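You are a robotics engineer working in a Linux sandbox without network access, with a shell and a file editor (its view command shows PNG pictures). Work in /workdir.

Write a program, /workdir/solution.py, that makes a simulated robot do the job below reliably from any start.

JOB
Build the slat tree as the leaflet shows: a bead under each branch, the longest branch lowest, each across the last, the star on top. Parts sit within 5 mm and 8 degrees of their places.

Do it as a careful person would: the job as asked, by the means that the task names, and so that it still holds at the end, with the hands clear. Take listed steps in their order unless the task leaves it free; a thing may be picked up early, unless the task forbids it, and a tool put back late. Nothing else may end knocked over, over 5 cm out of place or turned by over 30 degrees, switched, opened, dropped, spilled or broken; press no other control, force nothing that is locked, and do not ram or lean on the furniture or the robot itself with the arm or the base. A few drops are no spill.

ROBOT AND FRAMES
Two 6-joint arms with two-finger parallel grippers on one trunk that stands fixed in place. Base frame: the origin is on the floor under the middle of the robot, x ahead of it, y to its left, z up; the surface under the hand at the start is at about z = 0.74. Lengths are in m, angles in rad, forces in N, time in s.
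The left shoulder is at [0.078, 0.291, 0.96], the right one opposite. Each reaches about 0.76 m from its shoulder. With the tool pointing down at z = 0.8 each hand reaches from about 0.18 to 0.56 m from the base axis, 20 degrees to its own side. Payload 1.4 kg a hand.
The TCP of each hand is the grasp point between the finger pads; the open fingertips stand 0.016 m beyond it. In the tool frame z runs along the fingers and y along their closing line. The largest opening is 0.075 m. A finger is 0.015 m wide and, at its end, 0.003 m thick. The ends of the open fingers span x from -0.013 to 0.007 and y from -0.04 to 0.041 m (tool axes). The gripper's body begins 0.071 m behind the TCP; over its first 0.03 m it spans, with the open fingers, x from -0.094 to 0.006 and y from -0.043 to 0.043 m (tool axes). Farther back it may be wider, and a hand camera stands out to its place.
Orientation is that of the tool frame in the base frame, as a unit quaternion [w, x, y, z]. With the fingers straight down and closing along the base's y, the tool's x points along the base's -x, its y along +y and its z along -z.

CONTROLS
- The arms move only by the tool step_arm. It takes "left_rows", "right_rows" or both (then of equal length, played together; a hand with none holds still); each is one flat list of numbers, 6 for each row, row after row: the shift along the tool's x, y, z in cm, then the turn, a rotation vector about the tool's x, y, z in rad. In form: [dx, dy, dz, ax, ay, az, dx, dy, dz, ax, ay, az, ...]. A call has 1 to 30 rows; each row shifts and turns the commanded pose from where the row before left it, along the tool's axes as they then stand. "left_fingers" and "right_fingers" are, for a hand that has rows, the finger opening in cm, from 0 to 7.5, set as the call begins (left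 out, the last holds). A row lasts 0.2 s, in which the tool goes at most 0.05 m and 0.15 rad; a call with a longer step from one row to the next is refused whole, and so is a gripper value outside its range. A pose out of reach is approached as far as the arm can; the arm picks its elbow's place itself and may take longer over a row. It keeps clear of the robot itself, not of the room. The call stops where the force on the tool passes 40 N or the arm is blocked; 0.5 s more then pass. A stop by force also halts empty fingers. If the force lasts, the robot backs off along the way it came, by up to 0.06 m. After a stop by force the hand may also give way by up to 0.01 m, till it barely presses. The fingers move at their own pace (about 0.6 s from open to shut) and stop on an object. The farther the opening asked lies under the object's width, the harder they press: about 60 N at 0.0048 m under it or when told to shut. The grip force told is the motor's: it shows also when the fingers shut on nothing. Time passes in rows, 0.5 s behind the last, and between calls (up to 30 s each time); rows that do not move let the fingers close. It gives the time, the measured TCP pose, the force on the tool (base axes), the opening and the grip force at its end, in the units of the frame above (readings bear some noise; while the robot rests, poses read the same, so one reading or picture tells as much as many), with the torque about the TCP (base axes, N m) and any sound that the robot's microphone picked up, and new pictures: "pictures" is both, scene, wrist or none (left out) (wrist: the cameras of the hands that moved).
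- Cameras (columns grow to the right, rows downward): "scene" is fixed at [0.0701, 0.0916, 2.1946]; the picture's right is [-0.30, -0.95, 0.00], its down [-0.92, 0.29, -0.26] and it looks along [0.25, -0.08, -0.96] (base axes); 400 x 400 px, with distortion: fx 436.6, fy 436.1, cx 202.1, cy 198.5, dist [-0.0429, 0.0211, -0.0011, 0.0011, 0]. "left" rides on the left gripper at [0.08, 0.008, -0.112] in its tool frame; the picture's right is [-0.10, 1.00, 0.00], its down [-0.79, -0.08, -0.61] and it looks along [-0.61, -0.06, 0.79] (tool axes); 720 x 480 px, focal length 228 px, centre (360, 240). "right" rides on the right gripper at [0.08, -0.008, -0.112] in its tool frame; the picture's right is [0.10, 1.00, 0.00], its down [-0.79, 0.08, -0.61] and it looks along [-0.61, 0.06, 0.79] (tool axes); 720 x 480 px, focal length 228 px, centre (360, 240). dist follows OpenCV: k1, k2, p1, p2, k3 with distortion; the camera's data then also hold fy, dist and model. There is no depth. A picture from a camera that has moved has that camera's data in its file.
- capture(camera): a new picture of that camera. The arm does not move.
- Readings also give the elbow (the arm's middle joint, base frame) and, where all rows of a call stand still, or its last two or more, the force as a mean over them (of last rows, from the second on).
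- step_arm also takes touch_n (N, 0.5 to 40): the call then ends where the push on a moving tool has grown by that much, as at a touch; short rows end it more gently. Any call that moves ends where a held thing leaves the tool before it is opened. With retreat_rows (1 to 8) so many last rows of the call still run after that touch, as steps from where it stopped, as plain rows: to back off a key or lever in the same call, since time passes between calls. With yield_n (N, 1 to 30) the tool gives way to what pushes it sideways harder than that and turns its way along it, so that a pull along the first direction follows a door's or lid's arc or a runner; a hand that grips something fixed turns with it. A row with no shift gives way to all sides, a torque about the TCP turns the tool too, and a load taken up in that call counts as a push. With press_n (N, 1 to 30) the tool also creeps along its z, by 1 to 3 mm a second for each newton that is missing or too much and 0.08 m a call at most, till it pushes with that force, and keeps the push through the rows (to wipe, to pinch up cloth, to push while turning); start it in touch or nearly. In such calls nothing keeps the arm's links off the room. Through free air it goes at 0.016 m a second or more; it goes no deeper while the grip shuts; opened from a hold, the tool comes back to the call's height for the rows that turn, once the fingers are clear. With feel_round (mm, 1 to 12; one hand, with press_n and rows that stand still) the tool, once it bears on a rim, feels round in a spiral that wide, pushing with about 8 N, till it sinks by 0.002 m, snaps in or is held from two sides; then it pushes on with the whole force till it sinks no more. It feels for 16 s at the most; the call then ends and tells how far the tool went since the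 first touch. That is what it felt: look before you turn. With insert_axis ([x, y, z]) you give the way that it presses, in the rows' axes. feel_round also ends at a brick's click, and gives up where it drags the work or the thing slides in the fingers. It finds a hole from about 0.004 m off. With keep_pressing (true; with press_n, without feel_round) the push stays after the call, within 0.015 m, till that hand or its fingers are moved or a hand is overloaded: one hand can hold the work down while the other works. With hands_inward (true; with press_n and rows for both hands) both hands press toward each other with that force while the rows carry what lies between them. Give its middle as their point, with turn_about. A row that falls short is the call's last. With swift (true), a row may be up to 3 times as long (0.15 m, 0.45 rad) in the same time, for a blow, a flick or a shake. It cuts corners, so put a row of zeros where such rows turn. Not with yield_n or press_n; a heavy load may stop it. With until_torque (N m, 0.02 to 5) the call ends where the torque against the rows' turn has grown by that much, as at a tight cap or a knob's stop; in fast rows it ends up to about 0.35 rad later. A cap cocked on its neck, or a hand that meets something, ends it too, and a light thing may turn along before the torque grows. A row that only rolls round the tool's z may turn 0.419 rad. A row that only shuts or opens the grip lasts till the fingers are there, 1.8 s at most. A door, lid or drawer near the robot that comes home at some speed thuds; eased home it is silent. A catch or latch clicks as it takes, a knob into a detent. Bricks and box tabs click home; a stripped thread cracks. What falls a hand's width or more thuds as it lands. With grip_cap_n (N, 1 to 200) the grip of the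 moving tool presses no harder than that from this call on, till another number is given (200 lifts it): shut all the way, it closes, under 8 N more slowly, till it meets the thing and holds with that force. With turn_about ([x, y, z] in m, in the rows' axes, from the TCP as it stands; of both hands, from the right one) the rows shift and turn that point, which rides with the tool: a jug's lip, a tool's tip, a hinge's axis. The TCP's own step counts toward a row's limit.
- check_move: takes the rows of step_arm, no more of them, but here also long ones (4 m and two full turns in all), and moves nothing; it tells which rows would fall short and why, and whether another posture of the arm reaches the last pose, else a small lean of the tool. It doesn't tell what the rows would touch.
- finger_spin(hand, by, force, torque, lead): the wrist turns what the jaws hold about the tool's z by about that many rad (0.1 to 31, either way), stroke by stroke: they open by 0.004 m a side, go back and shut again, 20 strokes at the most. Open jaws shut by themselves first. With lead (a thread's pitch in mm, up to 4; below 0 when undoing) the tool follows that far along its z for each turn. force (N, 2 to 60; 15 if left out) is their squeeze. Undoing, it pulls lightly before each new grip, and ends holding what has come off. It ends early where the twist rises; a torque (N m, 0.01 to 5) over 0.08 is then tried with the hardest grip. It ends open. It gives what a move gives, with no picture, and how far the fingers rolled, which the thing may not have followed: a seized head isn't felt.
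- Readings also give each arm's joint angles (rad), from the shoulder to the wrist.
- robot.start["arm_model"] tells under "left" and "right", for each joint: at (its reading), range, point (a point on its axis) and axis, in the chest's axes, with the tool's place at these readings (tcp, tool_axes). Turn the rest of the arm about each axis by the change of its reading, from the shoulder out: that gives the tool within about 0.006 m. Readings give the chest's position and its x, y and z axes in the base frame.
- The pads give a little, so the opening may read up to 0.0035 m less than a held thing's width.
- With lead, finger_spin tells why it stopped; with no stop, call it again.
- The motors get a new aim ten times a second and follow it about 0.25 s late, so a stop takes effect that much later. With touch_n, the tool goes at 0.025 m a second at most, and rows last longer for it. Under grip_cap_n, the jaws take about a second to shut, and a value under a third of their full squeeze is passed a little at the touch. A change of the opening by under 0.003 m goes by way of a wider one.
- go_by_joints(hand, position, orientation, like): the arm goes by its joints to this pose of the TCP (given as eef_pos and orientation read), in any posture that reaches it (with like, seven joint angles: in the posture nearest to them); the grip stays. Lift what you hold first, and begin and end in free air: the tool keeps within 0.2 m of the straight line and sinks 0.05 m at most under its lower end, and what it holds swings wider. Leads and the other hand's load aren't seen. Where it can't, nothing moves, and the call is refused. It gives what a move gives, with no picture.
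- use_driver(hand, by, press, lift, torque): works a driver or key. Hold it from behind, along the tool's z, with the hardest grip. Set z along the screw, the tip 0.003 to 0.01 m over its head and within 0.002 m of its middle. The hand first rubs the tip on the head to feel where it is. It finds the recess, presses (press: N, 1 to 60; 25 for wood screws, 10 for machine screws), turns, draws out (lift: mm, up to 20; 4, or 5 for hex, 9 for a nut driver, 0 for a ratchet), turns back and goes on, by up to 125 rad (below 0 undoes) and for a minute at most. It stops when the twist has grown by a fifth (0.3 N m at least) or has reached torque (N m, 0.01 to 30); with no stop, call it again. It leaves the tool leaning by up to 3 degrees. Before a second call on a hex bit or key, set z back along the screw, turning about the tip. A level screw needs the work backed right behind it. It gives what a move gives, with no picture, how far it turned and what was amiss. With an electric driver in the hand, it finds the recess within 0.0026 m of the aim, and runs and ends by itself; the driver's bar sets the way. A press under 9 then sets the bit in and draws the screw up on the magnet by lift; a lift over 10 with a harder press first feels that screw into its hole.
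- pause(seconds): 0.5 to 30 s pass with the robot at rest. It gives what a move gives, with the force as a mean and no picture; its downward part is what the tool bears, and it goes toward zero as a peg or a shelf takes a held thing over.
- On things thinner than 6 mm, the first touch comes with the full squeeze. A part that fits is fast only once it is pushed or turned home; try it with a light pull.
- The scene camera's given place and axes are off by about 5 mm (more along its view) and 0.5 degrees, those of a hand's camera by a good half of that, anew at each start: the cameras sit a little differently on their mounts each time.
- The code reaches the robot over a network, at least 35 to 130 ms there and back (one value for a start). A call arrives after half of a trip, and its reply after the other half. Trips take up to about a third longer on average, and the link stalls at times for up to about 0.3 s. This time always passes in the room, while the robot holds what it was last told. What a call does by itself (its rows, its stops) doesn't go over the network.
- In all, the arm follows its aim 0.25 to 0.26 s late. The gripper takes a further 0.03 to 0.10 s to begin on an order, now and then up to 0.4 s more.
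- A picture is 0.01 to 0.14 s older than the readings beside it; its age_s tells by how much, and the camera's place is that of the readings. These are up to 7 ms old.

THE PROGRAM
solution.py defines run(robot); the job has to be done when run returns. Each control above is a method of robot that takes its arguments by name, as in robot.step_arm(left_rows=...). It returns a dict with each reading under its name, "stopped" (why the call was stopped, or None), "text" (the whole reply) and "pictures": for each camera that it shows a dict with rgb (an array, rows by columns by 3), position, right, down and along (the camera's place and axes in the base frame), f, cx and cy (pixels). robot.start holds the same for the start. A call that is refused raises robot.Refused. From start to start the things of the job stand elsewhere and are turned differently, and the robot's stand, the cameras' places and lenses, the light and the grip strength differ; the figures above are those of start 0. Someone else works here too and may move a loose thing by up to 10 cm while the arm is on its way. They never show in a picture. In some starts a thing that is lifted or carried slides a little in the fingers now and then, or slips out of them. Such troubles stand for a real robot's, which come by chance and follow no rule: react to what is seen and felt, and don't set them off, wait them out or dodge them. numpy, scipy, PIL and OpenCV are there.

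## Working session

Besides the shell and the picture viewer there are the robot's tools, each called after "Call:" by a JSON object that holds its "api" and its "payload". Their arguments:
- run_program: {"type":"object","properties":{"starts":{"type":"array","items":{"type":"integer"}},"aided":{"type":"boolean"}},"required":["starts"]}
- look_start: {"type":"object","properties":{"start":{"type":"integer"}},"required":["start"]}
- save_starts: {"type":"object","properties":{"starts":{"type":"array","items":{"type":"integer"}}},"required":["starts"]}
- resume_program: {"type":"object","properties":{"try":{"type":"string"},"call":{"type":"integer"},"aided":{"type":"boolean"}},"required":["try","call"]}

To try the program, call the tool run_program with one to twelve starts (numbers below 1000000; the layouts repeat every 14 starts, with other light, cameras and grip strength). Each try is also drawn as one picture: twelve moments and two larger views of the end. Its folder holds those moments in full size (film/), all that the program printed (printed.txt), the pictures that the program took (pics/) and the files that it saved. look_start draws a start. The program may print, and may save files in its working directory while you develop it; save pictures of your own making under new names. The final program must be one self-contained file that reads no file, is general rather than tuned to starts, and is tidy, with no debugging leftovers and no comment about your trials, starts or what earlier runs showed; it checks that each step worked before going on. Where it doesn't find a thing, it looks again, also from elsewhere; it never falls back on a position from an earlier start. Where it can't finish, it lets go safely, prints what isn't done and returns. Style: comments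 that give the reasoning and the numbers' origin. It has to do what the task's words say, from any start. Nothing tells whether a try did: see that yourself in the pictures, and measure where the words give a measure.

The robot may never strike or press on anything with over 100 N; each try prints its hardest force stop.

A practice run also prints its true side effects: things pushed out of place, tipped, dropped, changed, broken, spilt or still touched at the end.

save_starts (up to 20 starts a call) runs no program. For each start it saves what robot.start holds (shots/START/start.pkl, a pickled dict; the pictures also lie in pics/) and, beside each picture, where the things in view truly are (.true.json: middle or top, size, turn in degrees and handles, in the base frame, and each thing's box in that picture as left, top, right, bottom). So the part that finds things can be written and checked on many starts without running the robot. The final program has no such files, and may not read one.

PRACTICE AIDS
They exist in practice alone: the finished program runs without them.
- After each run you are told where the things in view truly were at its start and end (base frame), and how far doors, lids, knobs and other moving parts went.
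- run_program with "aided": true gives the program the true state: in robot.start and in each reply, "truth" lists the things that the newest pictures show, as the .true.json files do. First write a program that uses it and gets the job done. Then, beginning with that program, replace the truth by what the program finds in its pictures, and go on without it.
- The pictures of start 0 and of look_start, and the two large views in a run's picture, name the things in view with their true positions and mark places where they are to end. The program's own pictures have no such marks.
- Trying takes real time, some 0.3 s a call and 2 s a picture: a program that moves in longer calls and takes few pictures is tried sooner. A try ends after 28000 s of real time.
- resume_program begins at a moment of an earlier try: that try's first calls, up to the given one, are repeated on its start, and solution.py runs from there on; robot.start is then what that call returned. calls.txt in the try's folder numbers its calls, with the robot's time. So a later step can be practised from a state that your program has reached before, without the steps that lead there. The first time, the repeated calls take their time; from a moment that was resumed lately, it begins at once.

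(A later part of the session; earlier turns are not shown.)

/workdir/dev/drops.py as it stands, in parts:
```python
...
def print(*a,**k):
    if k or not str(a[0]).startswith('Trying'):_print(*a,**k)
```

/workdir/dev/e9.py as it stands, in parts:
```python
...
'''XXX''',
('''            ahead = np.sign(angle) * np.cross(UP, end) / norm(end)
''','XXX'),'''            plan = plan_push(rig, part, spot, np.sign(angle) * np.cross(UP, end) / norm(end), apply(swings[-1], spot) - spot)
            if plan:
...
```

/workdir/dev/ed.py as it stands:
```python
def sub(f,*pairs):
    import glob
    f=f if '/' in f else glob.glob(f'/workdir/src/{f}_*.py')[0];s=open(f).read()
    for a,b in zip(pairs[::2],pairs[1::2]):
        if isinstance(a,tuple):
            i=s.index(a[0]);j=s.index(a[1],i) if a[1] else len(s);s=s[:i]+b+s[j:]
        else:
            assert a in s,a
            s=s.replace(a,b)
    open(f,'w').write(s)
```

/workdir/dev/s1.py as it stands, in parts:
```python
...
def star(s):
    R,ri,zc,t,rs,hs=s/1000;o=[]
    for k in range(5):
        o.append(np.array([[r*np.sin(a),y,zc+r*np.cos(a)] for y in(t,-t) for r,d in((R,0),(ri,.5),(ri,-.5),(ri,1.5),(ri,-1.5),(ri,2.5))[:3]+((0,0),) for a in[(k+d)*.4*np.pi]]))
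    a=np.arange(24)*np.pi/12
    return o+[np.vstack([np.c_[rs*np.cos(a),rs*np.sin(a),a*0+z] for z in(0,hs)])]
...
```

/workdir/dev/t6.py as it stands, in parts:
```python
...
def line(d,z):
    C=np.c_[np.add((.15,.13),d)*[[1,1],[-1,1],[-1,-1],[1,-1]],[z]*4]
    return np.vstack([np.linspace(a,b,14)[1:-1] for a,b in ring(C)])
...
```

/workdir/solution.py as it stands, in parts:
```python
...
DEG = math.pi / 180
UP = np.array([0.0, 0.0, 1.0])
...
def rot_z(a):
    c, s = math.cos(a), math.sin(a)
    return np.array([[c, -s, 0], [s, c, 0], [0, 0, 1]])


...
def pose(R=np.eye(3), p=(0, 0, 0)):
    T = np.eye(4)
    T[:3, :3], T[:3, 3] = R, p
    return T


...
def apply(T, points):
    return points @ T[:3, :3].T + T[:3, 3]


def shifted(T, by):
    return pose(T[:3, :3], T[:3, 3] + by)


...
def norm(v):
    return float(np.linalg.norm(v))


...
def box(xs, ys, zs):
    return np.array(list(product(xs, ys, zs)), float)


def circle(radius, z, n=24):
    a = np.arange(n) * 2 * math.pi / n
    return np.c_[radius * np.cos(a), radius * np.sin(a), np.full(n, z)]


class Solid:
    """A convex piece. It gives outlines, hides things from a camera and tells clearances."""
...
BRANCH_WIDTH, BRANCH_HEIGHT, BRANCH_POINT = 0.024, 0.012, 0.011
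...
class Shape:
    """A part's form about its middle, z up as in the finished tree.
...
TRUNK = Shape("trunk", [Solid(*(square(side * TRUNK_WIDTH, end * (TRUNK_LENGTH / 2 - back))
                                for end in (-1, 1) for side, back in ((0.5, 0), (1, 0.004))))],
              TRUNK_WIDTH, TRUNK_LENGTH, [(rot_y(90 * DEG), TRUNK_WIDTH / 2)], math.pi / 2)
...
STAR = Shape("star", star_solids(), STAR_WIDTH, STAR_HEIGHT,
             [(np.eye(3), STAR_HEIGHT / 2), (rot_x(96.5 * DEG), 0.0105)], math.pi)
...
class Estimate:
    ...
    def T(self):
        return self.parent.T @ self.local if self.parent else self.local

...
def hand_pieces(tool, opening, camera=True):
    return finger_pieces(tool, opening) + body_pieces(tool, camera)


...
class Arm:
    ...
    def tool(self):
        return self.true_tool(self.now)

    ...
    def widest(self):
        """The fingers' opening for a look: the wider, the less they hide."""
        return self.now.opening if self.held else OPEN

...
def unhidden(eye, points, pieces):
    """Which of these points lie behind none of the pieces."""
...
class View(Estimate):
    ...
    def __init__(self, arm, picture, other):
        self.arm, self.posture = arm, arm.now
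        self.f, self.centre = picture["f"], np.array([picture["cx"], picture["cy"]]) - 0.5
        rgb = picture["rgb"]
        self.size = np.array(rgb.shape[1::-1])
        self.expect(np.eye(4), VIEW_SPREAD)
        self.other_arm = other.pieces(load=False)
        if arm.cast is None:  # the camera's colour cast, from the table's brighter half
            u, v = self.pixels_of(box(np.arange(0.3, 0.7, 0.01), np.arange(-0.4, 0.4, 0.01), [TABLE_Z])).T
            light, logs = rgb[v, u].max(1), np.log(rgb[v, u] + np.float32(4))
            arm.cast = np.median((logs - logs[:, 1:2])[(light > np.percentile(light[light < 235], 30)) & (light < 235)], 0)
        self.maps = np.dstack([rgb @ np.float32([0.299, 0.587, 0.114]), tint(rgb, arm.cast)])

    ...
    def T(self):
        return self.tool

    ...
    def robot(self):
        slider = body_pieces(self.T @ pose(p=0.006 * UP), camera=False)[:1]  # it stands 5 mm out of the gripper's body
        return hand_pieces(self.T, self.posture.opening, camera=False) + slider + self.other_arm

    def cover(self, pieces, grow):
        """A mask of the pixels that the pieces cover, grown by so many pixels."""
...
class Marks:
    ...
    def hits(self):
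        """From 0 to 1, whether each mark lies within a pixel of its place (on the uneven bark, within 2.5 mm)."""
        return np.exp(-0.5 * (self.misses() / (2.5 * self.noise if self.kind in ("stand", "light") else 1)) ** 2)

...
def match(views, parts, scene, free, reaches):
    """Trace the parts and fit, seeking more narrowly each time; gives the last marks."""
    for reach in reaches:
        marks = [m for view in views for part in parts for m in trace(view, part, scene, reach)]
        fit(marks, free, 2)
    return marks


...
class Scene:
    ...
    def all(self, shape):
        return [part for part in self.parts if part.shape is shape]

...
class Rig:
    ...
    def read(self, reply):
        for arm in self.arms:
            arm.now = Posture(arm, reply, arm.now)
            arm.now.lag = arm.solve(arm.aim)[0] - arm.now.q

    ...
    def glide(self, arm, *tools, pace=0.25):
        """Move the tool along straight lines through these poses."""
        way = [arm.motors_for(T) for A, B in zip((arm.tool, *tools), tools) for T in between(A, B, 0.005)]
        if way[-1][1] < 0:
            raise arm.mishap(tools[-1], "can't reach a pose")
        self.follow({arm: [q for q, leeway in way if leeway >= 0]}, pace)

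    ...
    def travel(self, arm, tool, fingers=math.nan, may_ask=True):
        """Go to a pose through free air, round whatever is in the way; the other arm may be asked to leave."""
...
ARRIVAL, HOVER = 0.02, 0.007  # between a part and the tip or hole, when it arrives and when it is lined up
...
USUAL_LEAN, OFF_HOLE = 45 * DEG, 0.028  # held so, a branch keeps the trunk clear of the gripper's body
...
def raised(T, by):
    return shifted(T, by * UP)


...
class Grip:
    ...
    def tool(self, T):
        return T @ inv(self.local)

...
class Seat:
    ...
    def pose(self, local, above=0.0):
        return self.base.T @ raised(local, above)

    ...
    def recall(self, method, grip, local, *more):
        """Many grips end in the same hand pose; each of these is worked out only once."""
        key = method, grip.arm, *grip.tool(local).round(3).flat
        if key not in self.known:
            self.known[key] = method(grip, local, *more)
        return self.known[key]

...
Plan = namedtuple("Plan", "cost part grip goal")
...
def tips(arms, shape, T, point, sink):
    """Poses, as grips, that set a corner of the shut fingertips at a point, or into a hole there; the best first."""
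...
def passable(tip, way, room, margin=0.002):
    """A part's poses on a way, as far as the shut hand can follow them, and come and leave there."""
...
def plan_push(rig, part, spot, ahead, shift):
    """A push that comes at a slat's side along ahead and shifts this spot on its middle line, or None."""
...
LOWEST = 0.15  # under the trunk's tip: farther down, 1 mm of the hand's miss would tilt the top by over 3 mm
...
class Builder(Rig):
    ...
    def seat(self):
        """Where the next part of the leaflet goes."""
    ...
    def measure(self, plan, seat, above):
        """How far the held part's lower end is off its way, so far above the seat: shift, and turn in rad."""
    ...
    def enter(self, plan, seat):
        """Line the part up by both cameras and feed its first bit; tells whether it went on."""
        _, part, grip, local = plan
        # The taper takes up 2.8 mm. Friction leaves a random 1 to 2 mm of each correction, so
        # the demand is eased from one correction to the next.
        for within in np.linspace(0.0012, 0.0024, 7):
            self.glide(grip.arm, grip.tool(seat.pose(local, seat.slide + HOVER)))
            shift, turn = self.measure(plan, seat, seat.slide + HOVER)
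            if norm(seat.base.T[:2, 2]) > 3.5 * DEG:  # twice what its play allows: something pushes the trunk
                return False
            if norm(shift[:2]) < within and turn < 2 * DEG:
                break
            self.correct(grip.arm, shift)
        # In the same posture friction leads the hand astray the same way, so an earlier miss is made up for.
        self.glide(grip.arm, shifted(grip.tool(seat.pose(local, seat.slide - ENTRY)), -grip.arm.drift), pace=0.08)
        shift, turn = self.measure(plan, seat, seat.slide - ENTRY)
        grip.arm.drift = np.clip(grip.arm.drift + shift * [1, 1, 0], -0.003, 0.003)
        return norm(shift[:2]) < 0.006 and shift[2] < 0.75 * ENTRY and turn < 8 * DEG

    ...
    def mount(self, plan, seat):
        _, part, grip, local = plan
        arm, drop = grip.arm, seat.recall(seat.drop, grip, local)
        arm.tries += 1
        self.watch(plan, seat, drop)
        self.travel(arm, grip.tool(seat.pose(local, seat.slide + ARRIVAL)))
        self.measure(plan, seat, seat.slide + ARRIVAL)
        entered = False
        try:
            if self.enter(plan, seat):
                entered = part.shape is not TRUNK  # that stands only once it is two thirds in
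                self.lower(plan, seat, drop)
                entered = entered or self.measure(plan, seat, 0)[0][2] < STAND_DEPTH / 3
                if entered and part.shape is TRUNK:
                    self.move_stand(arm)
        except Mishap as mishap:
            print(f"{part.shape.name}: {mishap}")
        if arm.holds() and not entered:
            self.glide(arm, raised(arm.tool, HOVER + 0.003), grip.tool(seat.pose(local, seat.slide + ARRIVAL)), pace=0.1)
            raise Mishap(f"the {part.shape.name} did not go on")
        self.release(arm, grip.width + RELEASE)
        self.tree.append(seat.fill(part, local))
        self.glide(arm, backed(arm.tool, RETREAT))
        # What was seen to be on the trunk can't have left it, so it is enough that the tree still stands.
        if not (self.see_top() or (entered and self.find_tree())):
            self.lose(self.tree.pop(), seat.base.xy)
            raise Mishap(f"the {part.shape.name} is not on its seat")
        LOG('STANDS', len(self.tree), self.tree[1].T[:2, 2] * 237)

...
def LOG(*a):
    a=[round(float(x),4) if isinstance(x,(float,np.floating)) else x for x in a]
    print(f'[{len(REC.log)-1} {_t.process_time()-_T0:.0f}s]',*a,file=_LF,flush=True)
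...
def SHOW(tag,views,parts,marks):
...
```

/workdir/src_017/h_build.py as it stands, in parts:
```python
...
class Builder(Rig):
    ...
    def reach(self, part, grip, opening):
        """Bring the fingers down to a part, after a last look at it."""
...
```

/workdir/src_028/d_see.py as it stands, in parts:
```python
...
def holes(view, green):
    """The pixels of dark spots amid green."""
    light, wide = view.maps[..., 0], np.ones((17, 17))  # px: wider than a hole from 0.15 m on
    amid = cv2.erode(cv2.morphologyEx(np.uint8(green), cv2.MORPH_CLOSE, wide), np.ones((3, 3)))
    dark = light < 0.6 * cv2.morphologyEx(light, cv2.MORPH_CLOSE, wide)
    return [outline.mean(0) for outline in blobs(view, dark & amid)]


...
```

```bash
cd /workdir; cat > src/_head.py <<'EOF'
EOF
rm src/_head.py
python3 - <<'EOF'
head='''"""Builds the slat tree: the trunk into the stand, seven times a bead and a branch, then the star.

1. Survey. The motors' readings are off by millimetres and degrees, the trunk has 0.6 mm of
   play in its holes. So both hand cameras look at the table from many postures, and one fit
   of the parts' outlines tells where the parts are and how each arm errs.
2. Plan. For the leaflet's next part, a grip is sought that gets at it and also threads it.
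   Failing that, the part is put down for another grip or the other hand, or it is first
   dragged, swung or pushed into reach.
3. Mount. One hand brings the part over the trunk while the other's camera watches from the
   side. It is lined up by sight, fed on, lowered, let go and then looked for on its seat.

Each step is checked by sight, by the fingers' opening or by where the hand has got to. One
that did not work raises Mishap; what has moved or slipped is looked for, and the step is
planned anew. Lengths are in m, angles in rad; poses are 4 x 4 matrices in the base frame.
"""

'''
s=open('/workdir/src/a_geom.py').read()
if not s.startswith('"""'):
    open('/workdir/src/a_geom.py','w').write(head+s)
EOF
cat > final.py <<'EOF'
import glob,re,ast,sys,builtins
s=''.join(open(f).read() for f in sorted(glob.glob('/workdir/src/*.py')))
lines=[l for l in s.splitlines() if not re.match(r'\s*(LOG|SHOW)\(',l)]
s='\n'.join(lines).rstrip()+'\n'
assert 'LOG' not in s and 'SHOW' not in s
tree=ast.parse(s)
open('/workdir/solution.py','w').write(s)
print(len(lines),'lines;', 'over 120:',sum(len(l)>120 for l in lines),'over 130:',sum(len(l)>130 for l in lines), 'max',max(map(len,lines)))
# unused names
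loads={n.id for n in ast.walk(tree) if isinstance(n,ast.Name) and isinstance(n.ctx,ast.Load)}
attrs={n.attr for n in ast.walk(tree) if isinstance(n,ast.Attribute) and isinstance(n.ctx,ast.Load)}
top=set()
for n in tree.body:
    if isinstance(n,(ast.FunctionDef,ast.ClassDef)): top.add(n.name)
    elif isinstance(n,(ast.Import,ast.ImportFrom)): top|={(a.asname or a.name) for a in n.names}
    elif isinstance(n,ast.Assign): top|={m.id for t in n.targets for m in ast.walk(t) if isinstance(m,ast.Name)}
print('unused top',top-loads)
print('unused methods',{f.name for c in tree.body if isinstance(c,ast.ClassDef) for f in c.body if isinstance(f,ast.FunctionDef)}-attrs)
print('unused attrs',{n.attr for n in ast.walk(tree) if isinstance(n,ast.Attribute) and isinstance(n.ctx,ast.Store)}-attrs)
def funcs(b):
    for n in b:
        if isinstance(n,ast.FunctionDef): yield n
        elif isinstance(n,ast.ClassDef): yield from funcs(n.body)
for f in funcs(tree.body):
    st={n.id for n in ast.walk(f) if isinstance(n,ast.Name) and isinstance(n.ctx,ast.Store)}|{a.arg for n in ast.walk(f) if isinstance(n,ast.arguments) for a in n.args+n.kwonlyargs+[x for x in (n.vararg,n.kwarg) if x]}|{n.name for n in ast.walk(f) if isinstance(n,ast.FunctionDef) and n is not f}|{n.name for n in ast.walk(f) if isinstance(n,ast.ExceptHandler) and n.name}
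    ld={n.id for n in ast.walk(f) if isinstance(n,ast.Name) and isinstance(n.ctx,ast.Load)}
    u=st-ld-{'_','self'}
    if u: print('unused in',f.name,u)
    u=ld-st-top-set(dir(builtins))
    if u: print('UNDEFINED in',f.name,u)
for i,l in enumerate(lines):
    if l!=l.rstrip(): print('trailing',i+1)
    if l.startswith('# ------') and (lines[i-1] or (lines[i-2] and not lines[i-2].startswith('from'))): print('spacing',i+1)
if 'long' in sys.argv:
    for i,l in enumerate(lines):
        if len(l)>120: print(i+1,len(l),l)
EOF
python3 final.py long
```

```text
2297 lines; over 120: 32 over 130: 1 max 137
unused top {'run'}
unused methods set()
unused attrs set()
unused in enter {'part'}
314 121 CHEST = Shape("chest", [Solid(box((-0.1, 0.164), (-0.43, 0.43), (0.8, 0.86)), box((-0.1, 0.154), (-0.43, 0.43), [0.79])),
514 122         """How much nearer the hand may come to the chest or its own arm; going by its readings, the robot halts there."""
604 123             arm.cast = np.median((logs - logs[:, 1:2])[(light > np.percentile(light[light < 235], 30)) & (light < 235)], 0)
644 123         rays = np.c_[(np.atleast_2d(pixels) - self.centre) / self.f, np.ones(np.size(pixels) // 2)] @ self.camera[:3, :3].T
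867 125     """As guesses, for a blob that is only a bit of a slat: the line through it with the most possible and unknown pixels."""
959 121             blind = view.cover(view.robot(), 3) | (cv2.erode(view.maps[..., 0], np.ones((7, 7))) > 240)  # or overexposed
1078 124         return sorted(spots, key=lambda part: -sum((score - 0.5) * m.hits().sum() for score, m in marks if m.thing is part))
1103 121         """Follow or forget loose parts that a view shows to have moved; gives the missing ones that it seems to show."""
1150 121         """Lay a part level, unless it stands 8 mm higher than that: then a rim or a part, 10 mm or more, props it up."""
1291 124         """At the start or after a stop, only a move to a stated pose tells what is commanded: the one where the tool is."""
1456 123     return [(side * along * x, y, BRANCH_WIDTH) for along in {min(end, OFF_HOLE), min(end, 0.05), end} for side in (-1, 1)]
1503 123         spin = math.remainder(math.atan2(self.local[1, 1], self.local[1, 0]), math.pi / 2)  # a bead's axes may lie any way
1550 121         unsure = 10 * (norm(middle) + width) + 10 * abs(line[0] * line[1]) * (shape is STAR)  # off centre, wide or askew
1579 121         """Let a part ride on the seat's base. Trunk and holes have about 0.6 mm of play, which allows some 2 degrees."""
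1580 121         play = [0.02, 0.02, 0.02, 0.002, 0.002, 0.001] if self.shape is TRUNK else [0.015, 0.015, 0.03, 4e-4, 4e-4, 7e-4]
1681 124         xy = stand.xy + 0.044 * rot_z(random.uniform(0, 6.28))[:2, 0] if high else random.uniform((0.25, -0.5), (0.62, 0.5))
1709 124     """A way to put down what a hand holds; if the part has slid so that there is none, one for the grip as it was taken."""
1723 121     for yaw, lean, roll in product(np.arange(0, 360, 15) * DEG, np.arange(25, 61, 5) * DEG, np.arange(0, 360, 20) * DEG):
1728 122             tool = pose(R, point - corner - sink * 0.007 * slope * UP)  # in a hole it sinks by about 7 mm times this sine
1794 121     hooks = tips(rig.arms, shape, T, T[:3, 3] + shape.height / 2 * UP, True) if shape.rims and abs(T[2, 2]) > 0.7 else []
1801 125             best = max(best, Plan(hook.cost, part, hook, passable(hook, way, room, margin)), key=lambda plan: len(plan.goal))
1826 125             plan = plan_push(rig, part, spot, np.sign(angle) * np.cross(UP, end) / norm(end), apply(swings[-1], spot) - spot)
1883 129             shown = unhidden((tool @ arm.mount)[:3, 3], circle(0.12, 0) + points.mean(0), hand_pieces(tool, arm.widest(), False))
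1927 128         """The stand's turn shows only in its small hole, to some 2.5 degrees in a near view; the middle one of three counts."""
2057 122         # Aimed 2.5 mm too low, the tip presses with some 4 N. Its play in a hole and the arm's give take 6 mm of the way.
2059 123         hover, tools = raised(tip.tool(part.T), HOVER), [raised(tip.tool(T), part.T[2, 3] - T[2, 3] - 0.0025) for T in way]
2073 137         way = [grip.tool(seat.pose(local, above)) for above in (seat.slide + HOVER, seat.slide + ARRIVAL, (seat.slide + drop) / 2, drop)]
2131 127         end = -0.004 if part.shape in (TRUNK, STAR) else max(drop, seat.slide - LOWEST)  # these are pressed home with some 5 N
2134 123             self.glide(arm, *(grip.tool(seat.pose(pose(rot_z(turn)) @ local, above)) for turn, above in wiggle), pace=0.15)
2174 121             self.glide(arm, raised(arm.tool, HOVER + 0.003), grip.tool(seat.pose(local, seat.slide + ARRIVAL)), pace=0.1)
2196 126         parts = sorted((p for p in self.scene.all(seat.shape) if p not in self.tree), key=lambda p: norm(p.xy - seat.base.xy))
2221 122         near = [p for p in self.scene.parts if p not in [part, *self.tree, *self.cleared] and norm(p.xy - part.xy) < 0.25]
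```

```bash
cd /workdir/dev; cp ../solution.py /tmp/before_wrap.py; cat > e25.py <<'EOF'
from ed import sub
sub('c',
'''CHEST = Shape("chest", [Solid(box((-0.1, 0.164), (-0.43, 0.43), (0.8, 0.86)), box((-0.1, 0.154), (-0.43, 0.43), [0.79])),''',
'''CHEST = Shape("chest", [Solid(box((-0.1, 0.164), (-0.43, 0.43), (0.8, 0.86)),
                              box((-0.1, 0.154), (-0.43, 0.43), [0.79])),''',
'''"""How much nearer the hand may come to the chest or its own arm; going by its readings, the robot halts there."""''',
'''"""How much nearer, by the readings, the hand may come to the chest or its own arm till the robot halts."""''')
sub('d',
'''            arm.cast = np.median((logs - logs[:, 1:2])[(light > np.percentile(light[light < 235], 30)) & (light < 235)], 0)''',
'''            bright = (light > np.percentile(light[light < 235], 30)) & (light < 235)
            arm.cast = np.median((logs - logs[:, 1:2])[bright], 0)''',
"from the table's brighter half","from the table outside shadow and glare",
'''        rays = np.c_[(np.atleast_2d(pixels) - self.centre) / self.f, np.ones(np.size(pixels) // 2)] @ self.camera[:3, :3].T''',
'''        rays = np.insert((np.atleast_2d(pixels) - self.centre) / self.f, 2, 1, axis=1) @ self.camera[:3, :3].T''',
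'''"""As guesses, for a blob that is only a bit of a slat: the line through it with the most possible and unknown pixels."""''',
'''"""As guesses, for a mere bit of a slat: the line through it with the most possible and unknown pixels."""''')
sub('e',
'''            blind = view.cover(view.robot(), 3) | (cv2.erode(view.maps[..., 0], np.ones((7, 7))) > 240)  # or overexposed''',
'''            overexposed = cv2.erode(view.maps[..., 0], np.ones((7, 7))) > 240
            blind = view.cover(view.robot(), 3) | overexposed''',
'''        return sorted(spots, key=lambda part: -sum((score - 0.5) * m.hits().sum() for score, m in marks if m.thing is part))''',
'''        return sorted(spots, key=lambda p: -sum((score - 0.5) * m.hits().sum() for score, m in marks if m.thing is p))''',
'''"""Follow or forget loose parts that a view shows to have moved; gives the missing ones that it seems to show."""''',
'''"""Follow or forget loose parts that a view shows to have moved; gives missing ones that it seems to show."""''',
'''"""Lay a part level, unless it stands 8 mm higher than that: then a rim or a part, 10 mm or more, props it up."""''',
'''"""Lay a part level, unless it stands 8 mm higher: then a rim or a part, 10 mm or more, props it up."""''')
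sub('f',
'''"""At the start or after a stop, only a move to a stated pose tells what is commanded: the one where the tool is."""''',
'''"""Command the pose where the tool is: at the start or after a stop, nothing else tells what is commanded."""''')
sub('g',
'''    return [(side * along * x, y, BRANCH_WIDTH) for along in {min(end, OFF_HOLE), min(end, 0.05), end} for side in (-1, 1)]''',
'''    places = {min(end, OFF_HOLE), min(end, 0.05), end}
    return [(side * along * x, y, BRANCH_WIDTH) for along in places for side in (-1, 1)]''',
'''        spin = math.remainder(math.atan2(self.local[1, 1], self.local[1, 0]), math.pi / 2)  # a bead's axes may lie any way''',
'''        spin = math.remainder(math.atan2(self.local[1, 1], self.local[1, 0]), math.pi / 2)  # a bead's axes lie any way''',
'''        unsure = 10 * (norm(middle) + width) + 10 * abs(line[0] * line[1]) * (shape is STAR)  # off centre, wide or askew''',
'''        unsure = 10 * (norm(middle) + width + abs(line[0] * line[1]) * (shape is STAR))  # off centre, wide or askew''',
'''"""Let a part ride on the seat's base. Trunk and holes have about 0.6 mm of play, which allows some 2 degrees."""
        play = [0.02, 0.02, 0.02, 0.002, 0.002, 0.001] if self.shape is TRUNK else [0.015, 0.015, 0.03, 4e-4, 4e-4, 7e-4]''',
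'''"""Let a part ride on the seat's base. Trunk and holes have about 0.6 mm of play, or some 2 degrees."""
        play = [0.02, 0.02, 0.02, 2e-3, 2e-3, 1e-3] if self.shape is TRUNK else [0.015, 0.015, 0.03, 4e-4, 4e-4, 7e-4]''',
'''        xy = stand.xy + 0.044 * rot_z(random.uniform(0, 6.28))[:2, 0] if high else random.uniform((0.25, -0.5), (0.62, 0.5))''',
'''        xy = (stand.xy + 0.044 * rot_z(random.uniform(0, 6.28))[:2, 0] if high
              else random.uniform((0.25, -0.5), (0.62, 0.5)))''',
'''"""A way to put down what a hand holds; if the part has slid so that there is none, one for the grip as it was taken."""''',
'''"""A way to put down what a hand holds; if it has slid so that there is none, one for the grip as taken."""''',
'''    for yaw, lean, roll in product(np.arange(0, 360, 15) * DEG, np.arange(25, 61, 5) * DEG, np.arange(0, 360, 20) * DEG):''',
'''    for yaw, lean, roll in box(range(0, 360, 15), range(25, 61, 5), range(0, 360, 20)) * DEG:''',
'''  # in a hole it sinks by about 7 mm times this sine''','''  # in a hole it sinks 7 mm times this sine''',
'''    hooks = tips(rig.arms, shape, T, T[:3, 3] + shape.height / 2 * UP, True) if shape.rims and abs(T[2, 2]) > 0.7 else []''',
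'''    hole_up = shape.rims and abs(T[2, 2]) > 0.7
    hooks = tips(rig.arms, shape, T, T[:3, 3] + shape.height / 2 * UP, True) if hole_up else []''',
'''            best = max(best, Plan(hook.cost, part, hook, passable(hook, way, room, margin)), key=lambda plan: len(plan.goal))''',
'''            pull = Plan(hook.cost, part, hook, passable(hook, way, room, margin))
            best = max(best, pull, key=lambda plan: len(plan.goal))''',
'''            plan = plan_push(rig, part, spot, np.sign(angle) * np.cross(UP, end) / norm(end), apply(swings[-1], spot) - spot)''',
'''            ahead = np.sign(angle) * np.cross(UP, end) / norm(end)
            plan = plan_push(rig, part, spot, ahead, apply(swings[-1], spot) - spot)''')
sub('h',
'''            shown = unhidden((tool @ arm.mount)[:3, 3], circle(0.12, 0) + points.mean(0), hand_pieces(tool, arm.widest(), False))''',
'''            eye, hand = (tool @ arm.mount)[:3, 3], hand_pieces(tool, arm.widest(), False)
            shown = unhidden(eye, circle(0.12, 0) + points.mean(0), hand)''',
'''"""The stand's turn shows only in its small hole, to some 2.5 degrees in a near view; the middle one of three counts."""''',
'''"""The stand's turn shows only in its hole, to 2.5 degrees in a near view; the middle one of three counts."""''',
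'''        # Aimed 2.5 mm too low, the tip presses with some 4 N. Its play in a hole and the arm's give take 6 mm of the way.
        way = [part.T, *way[1:], shifted(way[-1], 0.006 * last / norm(last))]
        hover, tools = raised(tip.tool(part.T), HOVER), [raised(tip.tool(T), part.T[2, 3] - T[2, 3] - 0.0025) for T in way]''',
'''        # The tip's play in a hole and the arm's give take 6 mm of the way. Aimed 2.5 mm low, it presses with 4 N.
        way = [part.T, *way[1:], shifted(way[-1], 0.006 * last / norm(last))]
        tools = [raised(tip.tool(T), part.T[2, 3] - T[2, 3] - 0.0025) for T in way]
        hover = raised(tip.tool(part.T), HOVER)''',
'''        way = [grip.tool(seat.pose(local, above)) for above in (seat.slide + HOVER, seat.slide + ARRIVAL, (seat.slide + drop) / 2, drop)]''',
'''        heights = seat.slide + HOVER, seat.slide + ARRIVAL, (seat.slide + drop) / 2, drop
        way = [grip.tool(seat.pose(local, above)) for above in heights]''',
'''        end = -0.004 if part.shape in (TRUNK, STAR) else max(drop, seat.slide - LOWEST)  # these are pressed home with some 5 N''',
'''        # Aimed 4 mm beyond their seats, trunk and star are pressed home with some 5 N.
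        end = -0.004 if part.shape in (TRUNK, STAR) else max(drop, seat.slide - LOWEST)''',
'''            self.glide(arm, *(grip.tool(seat.pose(pose(rot_z(turn)) @ local, above)) for turn, above in wiggle), pace=0.15)''',
'''            tools = [grip.tool(seat.pose(pose(rot_z(turn)) @ local, above)) for turn, above in wiggle]
            self.glide(arm, *tools, pace=0.15)''',
'''        self.travel(arm, grip.tool(seat.pose(local, seat.slide + ARRIVAL)))
        self.measure(plan, seat, seat.slide + ARRIVAL)''',
'''        self.travel(arm, grip.tool(seat.pose(local, high)))
        self.measure(plan, seat, high)''',
'''        arm, drop = grip.arm, seat.recall(seat.drop, grip, local)''',
'''        arm, drop, high = grip.arm, seat.recall(seat.drop, grip, local), seat.slide + ARRIVAL''',
'''grip.tool(seat.pose(local, seat.slide + ARRIVAL)), pace=0.1)''','''grip.tool(seat.pose(local, high)), pace=0.1)''',
'''        parts = sorted((p for p in self.scene.all(seat.shape) if p not in self.tree), key=lambda p: norm(p.xy - seat.base.xy))''',
'''        parts = [p for p in self.scene.all(seat.shape) if p not in self.tree]
        parts.sort(key=lambda p: norm(p.xy - seat.base.xy))''',
'''        near = [p for p in self.scene.parts if p not in [part, *self.tree, *self.cleared] and norm(p.xy - part.xy) < 0.25]''',
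'''        staying = [part, *self.tree, *self.cleared]
        near = [p for p in self.scene.parts if p not in staying and norm(p.xy - part.xy) < 0.25]''',
'''tells whether it went on."""
        _, part, grip, local = plan''','''tells whether it went on."""
        _, _, grip, local = plan''')
EOF
python3 e25.py; cd ..; python3 final.py long; diff /tmp/before_wrap.py solution.py | grep -c '^>'; grep -n -i "start \|trial\|run \|earlier\|runs\b" solution.py | grep "#\|\"\"\""; cat dev/par.sh; sed -n 1,60p dev/fake.py
```

```text
2312 lines; over 120: 0 over 130: 0 max 120
unused top {'run'}
unused methods set()
unused attrs set()
52
1294:        """Command the pose where the tool is: at the start or after a stop, nothing else tells what is commanded."""
2126:        # In the same posture friction leads the hand astray the same way, so an earlier miss is made up for.
cd /workdir/dev; (python3 $1 0 1 2 3 4 5 6 > o1.txt 2>&1 & python3 $1 7 8 9 10 11 12 13 > o2.txt 2>&1; wait); cat o1.txt o2.txt | grep -v '^ *[~^]*$' | cut -c1-420
"""Planning dry run: perfect robot, no pictures."""
from lib import *
class Fake:
    class Refused(Exception):pass
    def __init__(s,st):
        s.start=st;s.arms={n:Arm(n,st) for n in('left','right')};s.w={n:.075 for n in s.arms};s.n=0;s.rows=0;s.hold=None
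    def reply(s):
        r={'stopped':None}
        for n,a in s.arms.items():
            x,y,z,w=Rotation.from_matrix(a.aim[:3,:3]).as_quat();T=a.frames(a.solve(a.aim)[0]-FRICTION_LAG*s.rig.arms[n=='right'].heading)[-1];x,y,z,w=Rotation.from_matrix(T[:3,:3]).as_quat()
            r.update({n+'_orientation':[w,x,y,z],n+'_eef_pos':T[:3,3],n+'_gripper_width':s.w[n],n+'_contact_force':[0,0,0]})
        return r
    def step_arm(s,**k):
        s.n+=1
        for n,a in s.arms.items():
            R=np.reshape(k.get(n+'_rows',[]),(-1,6));assert len(R)<=30;s.rows+=len(R)
            for row in R:
                assert norm(row[:3])<=5 and norm(row[3:])<=.15,row;a.aim=a.aim@pose(rot(row[3:]),row[:3]/100)
            if n+'_fingers' in k:s.w[n]=k[n+'_fingers']/100 or s.hold
        return s.reply()
    def go_by_joints(s,**k):s.arms[k['hand']].aim=s.rig.arms[k['hand']=='right'].aim;return s.reply()
    def capture(s,**k):s.n+=1;return s.reply()
class Dry(Builder):
    def survey(s):
        c=pickle.load(open(f'/workdir/dev/cal{s.layout}.pkl','rb'))
        for a,x in zip(s.arms,c['x']):a.x=x;a.update()
        S=s.scene;S.parts=[Part(KIT[k],T) for k,T in c['parts']];S.trays=c['trays'];S.fixtures+=[Part(TRAY,T) for T in S.trays]+[Part(BOARD,T) for T in c['boards']]+[Part(CHEST,c['chest'])];S.area=footprint(S.things[:-1])
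        if s.layout==2:S.parts.append(S.lay(Part(BEAD,pose(p=[.158,-.482,.75]))))
    def look(s,*arms):
        V=[Estimate().expect(arm.tool) for arm in arms];s.robot.n+=1
        for arm,v in zip(arms,V):
            v.arm=arm
            if arm.held:arm.held.parent=v
        return V
    def take(s,plan):
        s.robot.hold=plan.grip.width;return super().take(plan)
    def push(s,plan):
        p=plan.part;T=p.T;s.robot.hold=0.;super().push(plan);s.scene.parts.append(p)
        tip=apply(plan.grip.tool(T),PAD)
        if abs(apply(inv(T),apply(plan.grip.tool(T),np.array([0,0,.0157])))[1])<.014 and abs(apply(inv(T),apply(plan.grip.tool(T),np.array([0,0,.0157])))[0])<.014:p.expect(plan.goal[-1])
        else:
            h=T[:3,0]*p.shape.length/2;h*=np.sign(h@(tip-T[:3,3]));pv=T[:3,3]-.5*h;p.expect(pose(rot_z(norm((plan.goal[-1]-T)[:3,3])/(1.25*norm(h)+.012)*np.sign(np.cross(h,(plan.goal[-1]-T)[:3,3])[2])),pv)@pose(p=-pv)@T)
        s.inspect(s.nearest_arms(p.xy)[0],circle(0.02, TABLE_Z + 0.02, 6) + [*p.xy, 0], 0.28, 55 * DEG, *s.scene.parts) or print('NOVIEW')
match=lambda *a:[]
agreement=lambda *a:(1,100)
SHOW=lambda *a:0
def LOG(*a):
    if a[0] in('put','push','clear','MISHAP','NO WATCH'):print(*a[:2],end='; ',flush=True)
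import lib;lib.borne_out=lambda *a:True;lib.match,lib.agreement,lib.SHOW,lib.LOG=match,agreement,SHOW,LOG
if __name__=='__main__':
  for s in map(int,sys.argv[1:]):
    R=Fake(load(sdir(s))[0][2]);B=Dry(R);R.rig=B;B.layout=s;t=time.time();print(s,end=': ')
    lib.MAX_MISHAPS=3;B.search=lambda *a:0;B.build();B.finish();print('TREE',len(B.tree),end=' ')
    print('calls',R.n,'rows',R.rows,f'{time.time()-t:.0f}s')
```

```bash
cd /workdir; cp -r src src_038; head -12 dev/lib.py; time bash dev/par.sh fake.py; python3 final.py; md5sum solution.py; tail -15 solution.py
```

```text
import os;os.environ['OMP_NUM_THREADS']='1'
import glob,pickle,json,sys,time
LOG=print
for f in sorted(glob.glob('/workdir/src/*.py')): exec(compile(open(f).read(),f,'exec'))
cv2.setNumThreads(1)
np.set_printoptions(precision=3,suppress=True,linewidth=190)
def load(d):
    L=pickle.load(open(d+'/log.pkl','rb'));files={c:iter(sorted(glob.glob(f'{d}/pics/*_{c}.png'),key=lambda f:int(f.split('/')[-1].split('_')[0]))) for c in('left','right','scene')}
    for n,k,r in L:
        if isinstance(r,dict):
            for c,p in r['pictures'].items(): p['file']=next(files[c],None)
    return L
0: Traceback (most recent call last):
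  File "/workdir/dev/fake.py", line 53, in <module>
    lib.MAX_MISHAPS=3;B.search=lambda *a:0;B.build();B.finish();print('TREE',len(B.tree),end=' ')
  File "/workdir/src/h_build.py", line 440, in build
    self.step()
  File "/workdir/src/h_build.py", line 372, in step
    return self.begin()
  File "/workdir/src/h_build.py", line 398, in begin
    self.see_stand()
  File "/workdir/src/h_build.py", line 97, in see_stand
    SHOW('stand', views, [stand], [m for m in trace(views[0], stand, [], 2) if m.kind == "dark"]) if views else 0
  File "/workdir/src/d_see.py", line 261, in trace
    if not view.frames(view.project(apply(T, shape.dots))).any():
AttributeError: 'Estimate' object has no attribute 'frames'
7: Traceback (most recent call last):
  File "/workdir/dev/fake.py", line 53, in <module>
    lib.MAX_MISHAPS=3;B.search=lambda *a:0;B.build();B.finish();print('TREE',len(B.tree),end=' ')
  File "/workdir/src/h_build.py", line 440, in build
    self.step()
  File "/workdir/src/h_build.py", line 372, in step
    return self.begin()
  File "/workdir/src/h_build.py", line 398, in begin
    self.see_stand()
  File "/workdir/src/h_build.py", line 97, in see_stand
    SHOW('stand', views, [stand], [m for m in trace(views[0], stand, [], 2) if m.kind == "dark"]) if views else 0
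  File "/workdir/src/d_see.py", line 261, in trace
    if not view.frames(view.project(apply(T, shape.dots))).any():
AttributeError: 'Estimate' object has no attribute 'frames'
2312 lines; over 120: 0 over 130: 0 max 120
unused top {'run'}
unused methods set()
unused attrs set()
3afed899b63401f60b0179e5c6e785bb  solution.py
                self.let_go(arm)
                self.rest(arm)
            except (Mishap, self.robot.Refused) as mishap:
                print(f"The {arm.name} arm stays where it is: {mishap}")


def run(robot):
    builder = Builder(robot)
    try:
        builder.build()
    except Exception as error:  # whatever it is, the hands still have to let go and get clear
        print(f"Giving up: {error!r}")
    builder.finish()
    left = [shape.name for shape in KIT[len(builder.tree):]]
    print("Not mounted: " + ", ".join(left) if left else "The tree is built.")
real	0m0.588s
user	0m0.834s
sys	0m0.116s
```

```bash
cd /workdir; sed -i 's/^    def take(s,plan):/    def see_stand(s):pass\n    def take(s,plan):/' dev/fake.py; time bash dev/par.sh fake.py
```

```text
0: put bead; put 70 mm branch; put 48 mm branch; TREE 17 calls 474 rows 2902 29s
1: put bead; push 158 mm branch; put 158 mm branch; put 114 mm branch; push 92 mm branch; put 92 mm branch; put 70 mm branch; put bead; put star; TREE 17 calls 565 rows 3574 52s
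2: put bead; push 136 mm branch; push 136 mm branch; push 136 mm branch; put bead; put 70 mm branch; NO WATCH; put bead; TREE 17 calls 545 rows 3868 51s
3: put bead; put 70 mm branch; push 48 mm branch; TREE 17 calls 477 rows 2855 33s
4: put bead; push 180 mm branch; put 158 mm branch; put 114 mm branch; TREE 17 calls 493 rows 3054 33s
5: put trunk; put bead; push 158 mm branch; push 114 mm branch; TREE 17 calls 474 rows 2844 30s
6: put bead; push 158 mm branch; put 136 mm branch; put 48 mm branch; TREE 17 calls 484 rows 3017 31s
7: put bead; push bead; push 48 mm branch; TREE 17 calls 469 rows 2825 27s
8: put bead; push 180 mm branch; push 158 mm branch; push 92 mm branch; put 92 mm branch; put 70 mm branch; put 48 mm branch; TREE 17 calls 523 rows 3195 38s
9: put bead; put 114 mm branch; put bead; put star; TREE 17 calls 494 rows 3059 36s
10: put trunk; put bead; put 48 mm branch; TREE 17 calls 469 rows 2795 38s
11: put bead; put 180 mm branch; put 92 mm branch; NO WATCH; put 70 mm branch; push 48 mm branch; TREE 17 calls 513 rows 3317 40s
12: put bead; push 158 mm branch; put 158 mm branch; put 136 mm branch; put 114 mm branch; put 70 mm branch; TREE 17 calls 518 rows 3131 26s
13: put bead; put 114 mm branch; put 70 mm branch; push 48 mm branch; TREE 17 calls 476 rows 2839 23s
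real	4m18.317s
user	8m2.640s
sys	0m0.165s
```

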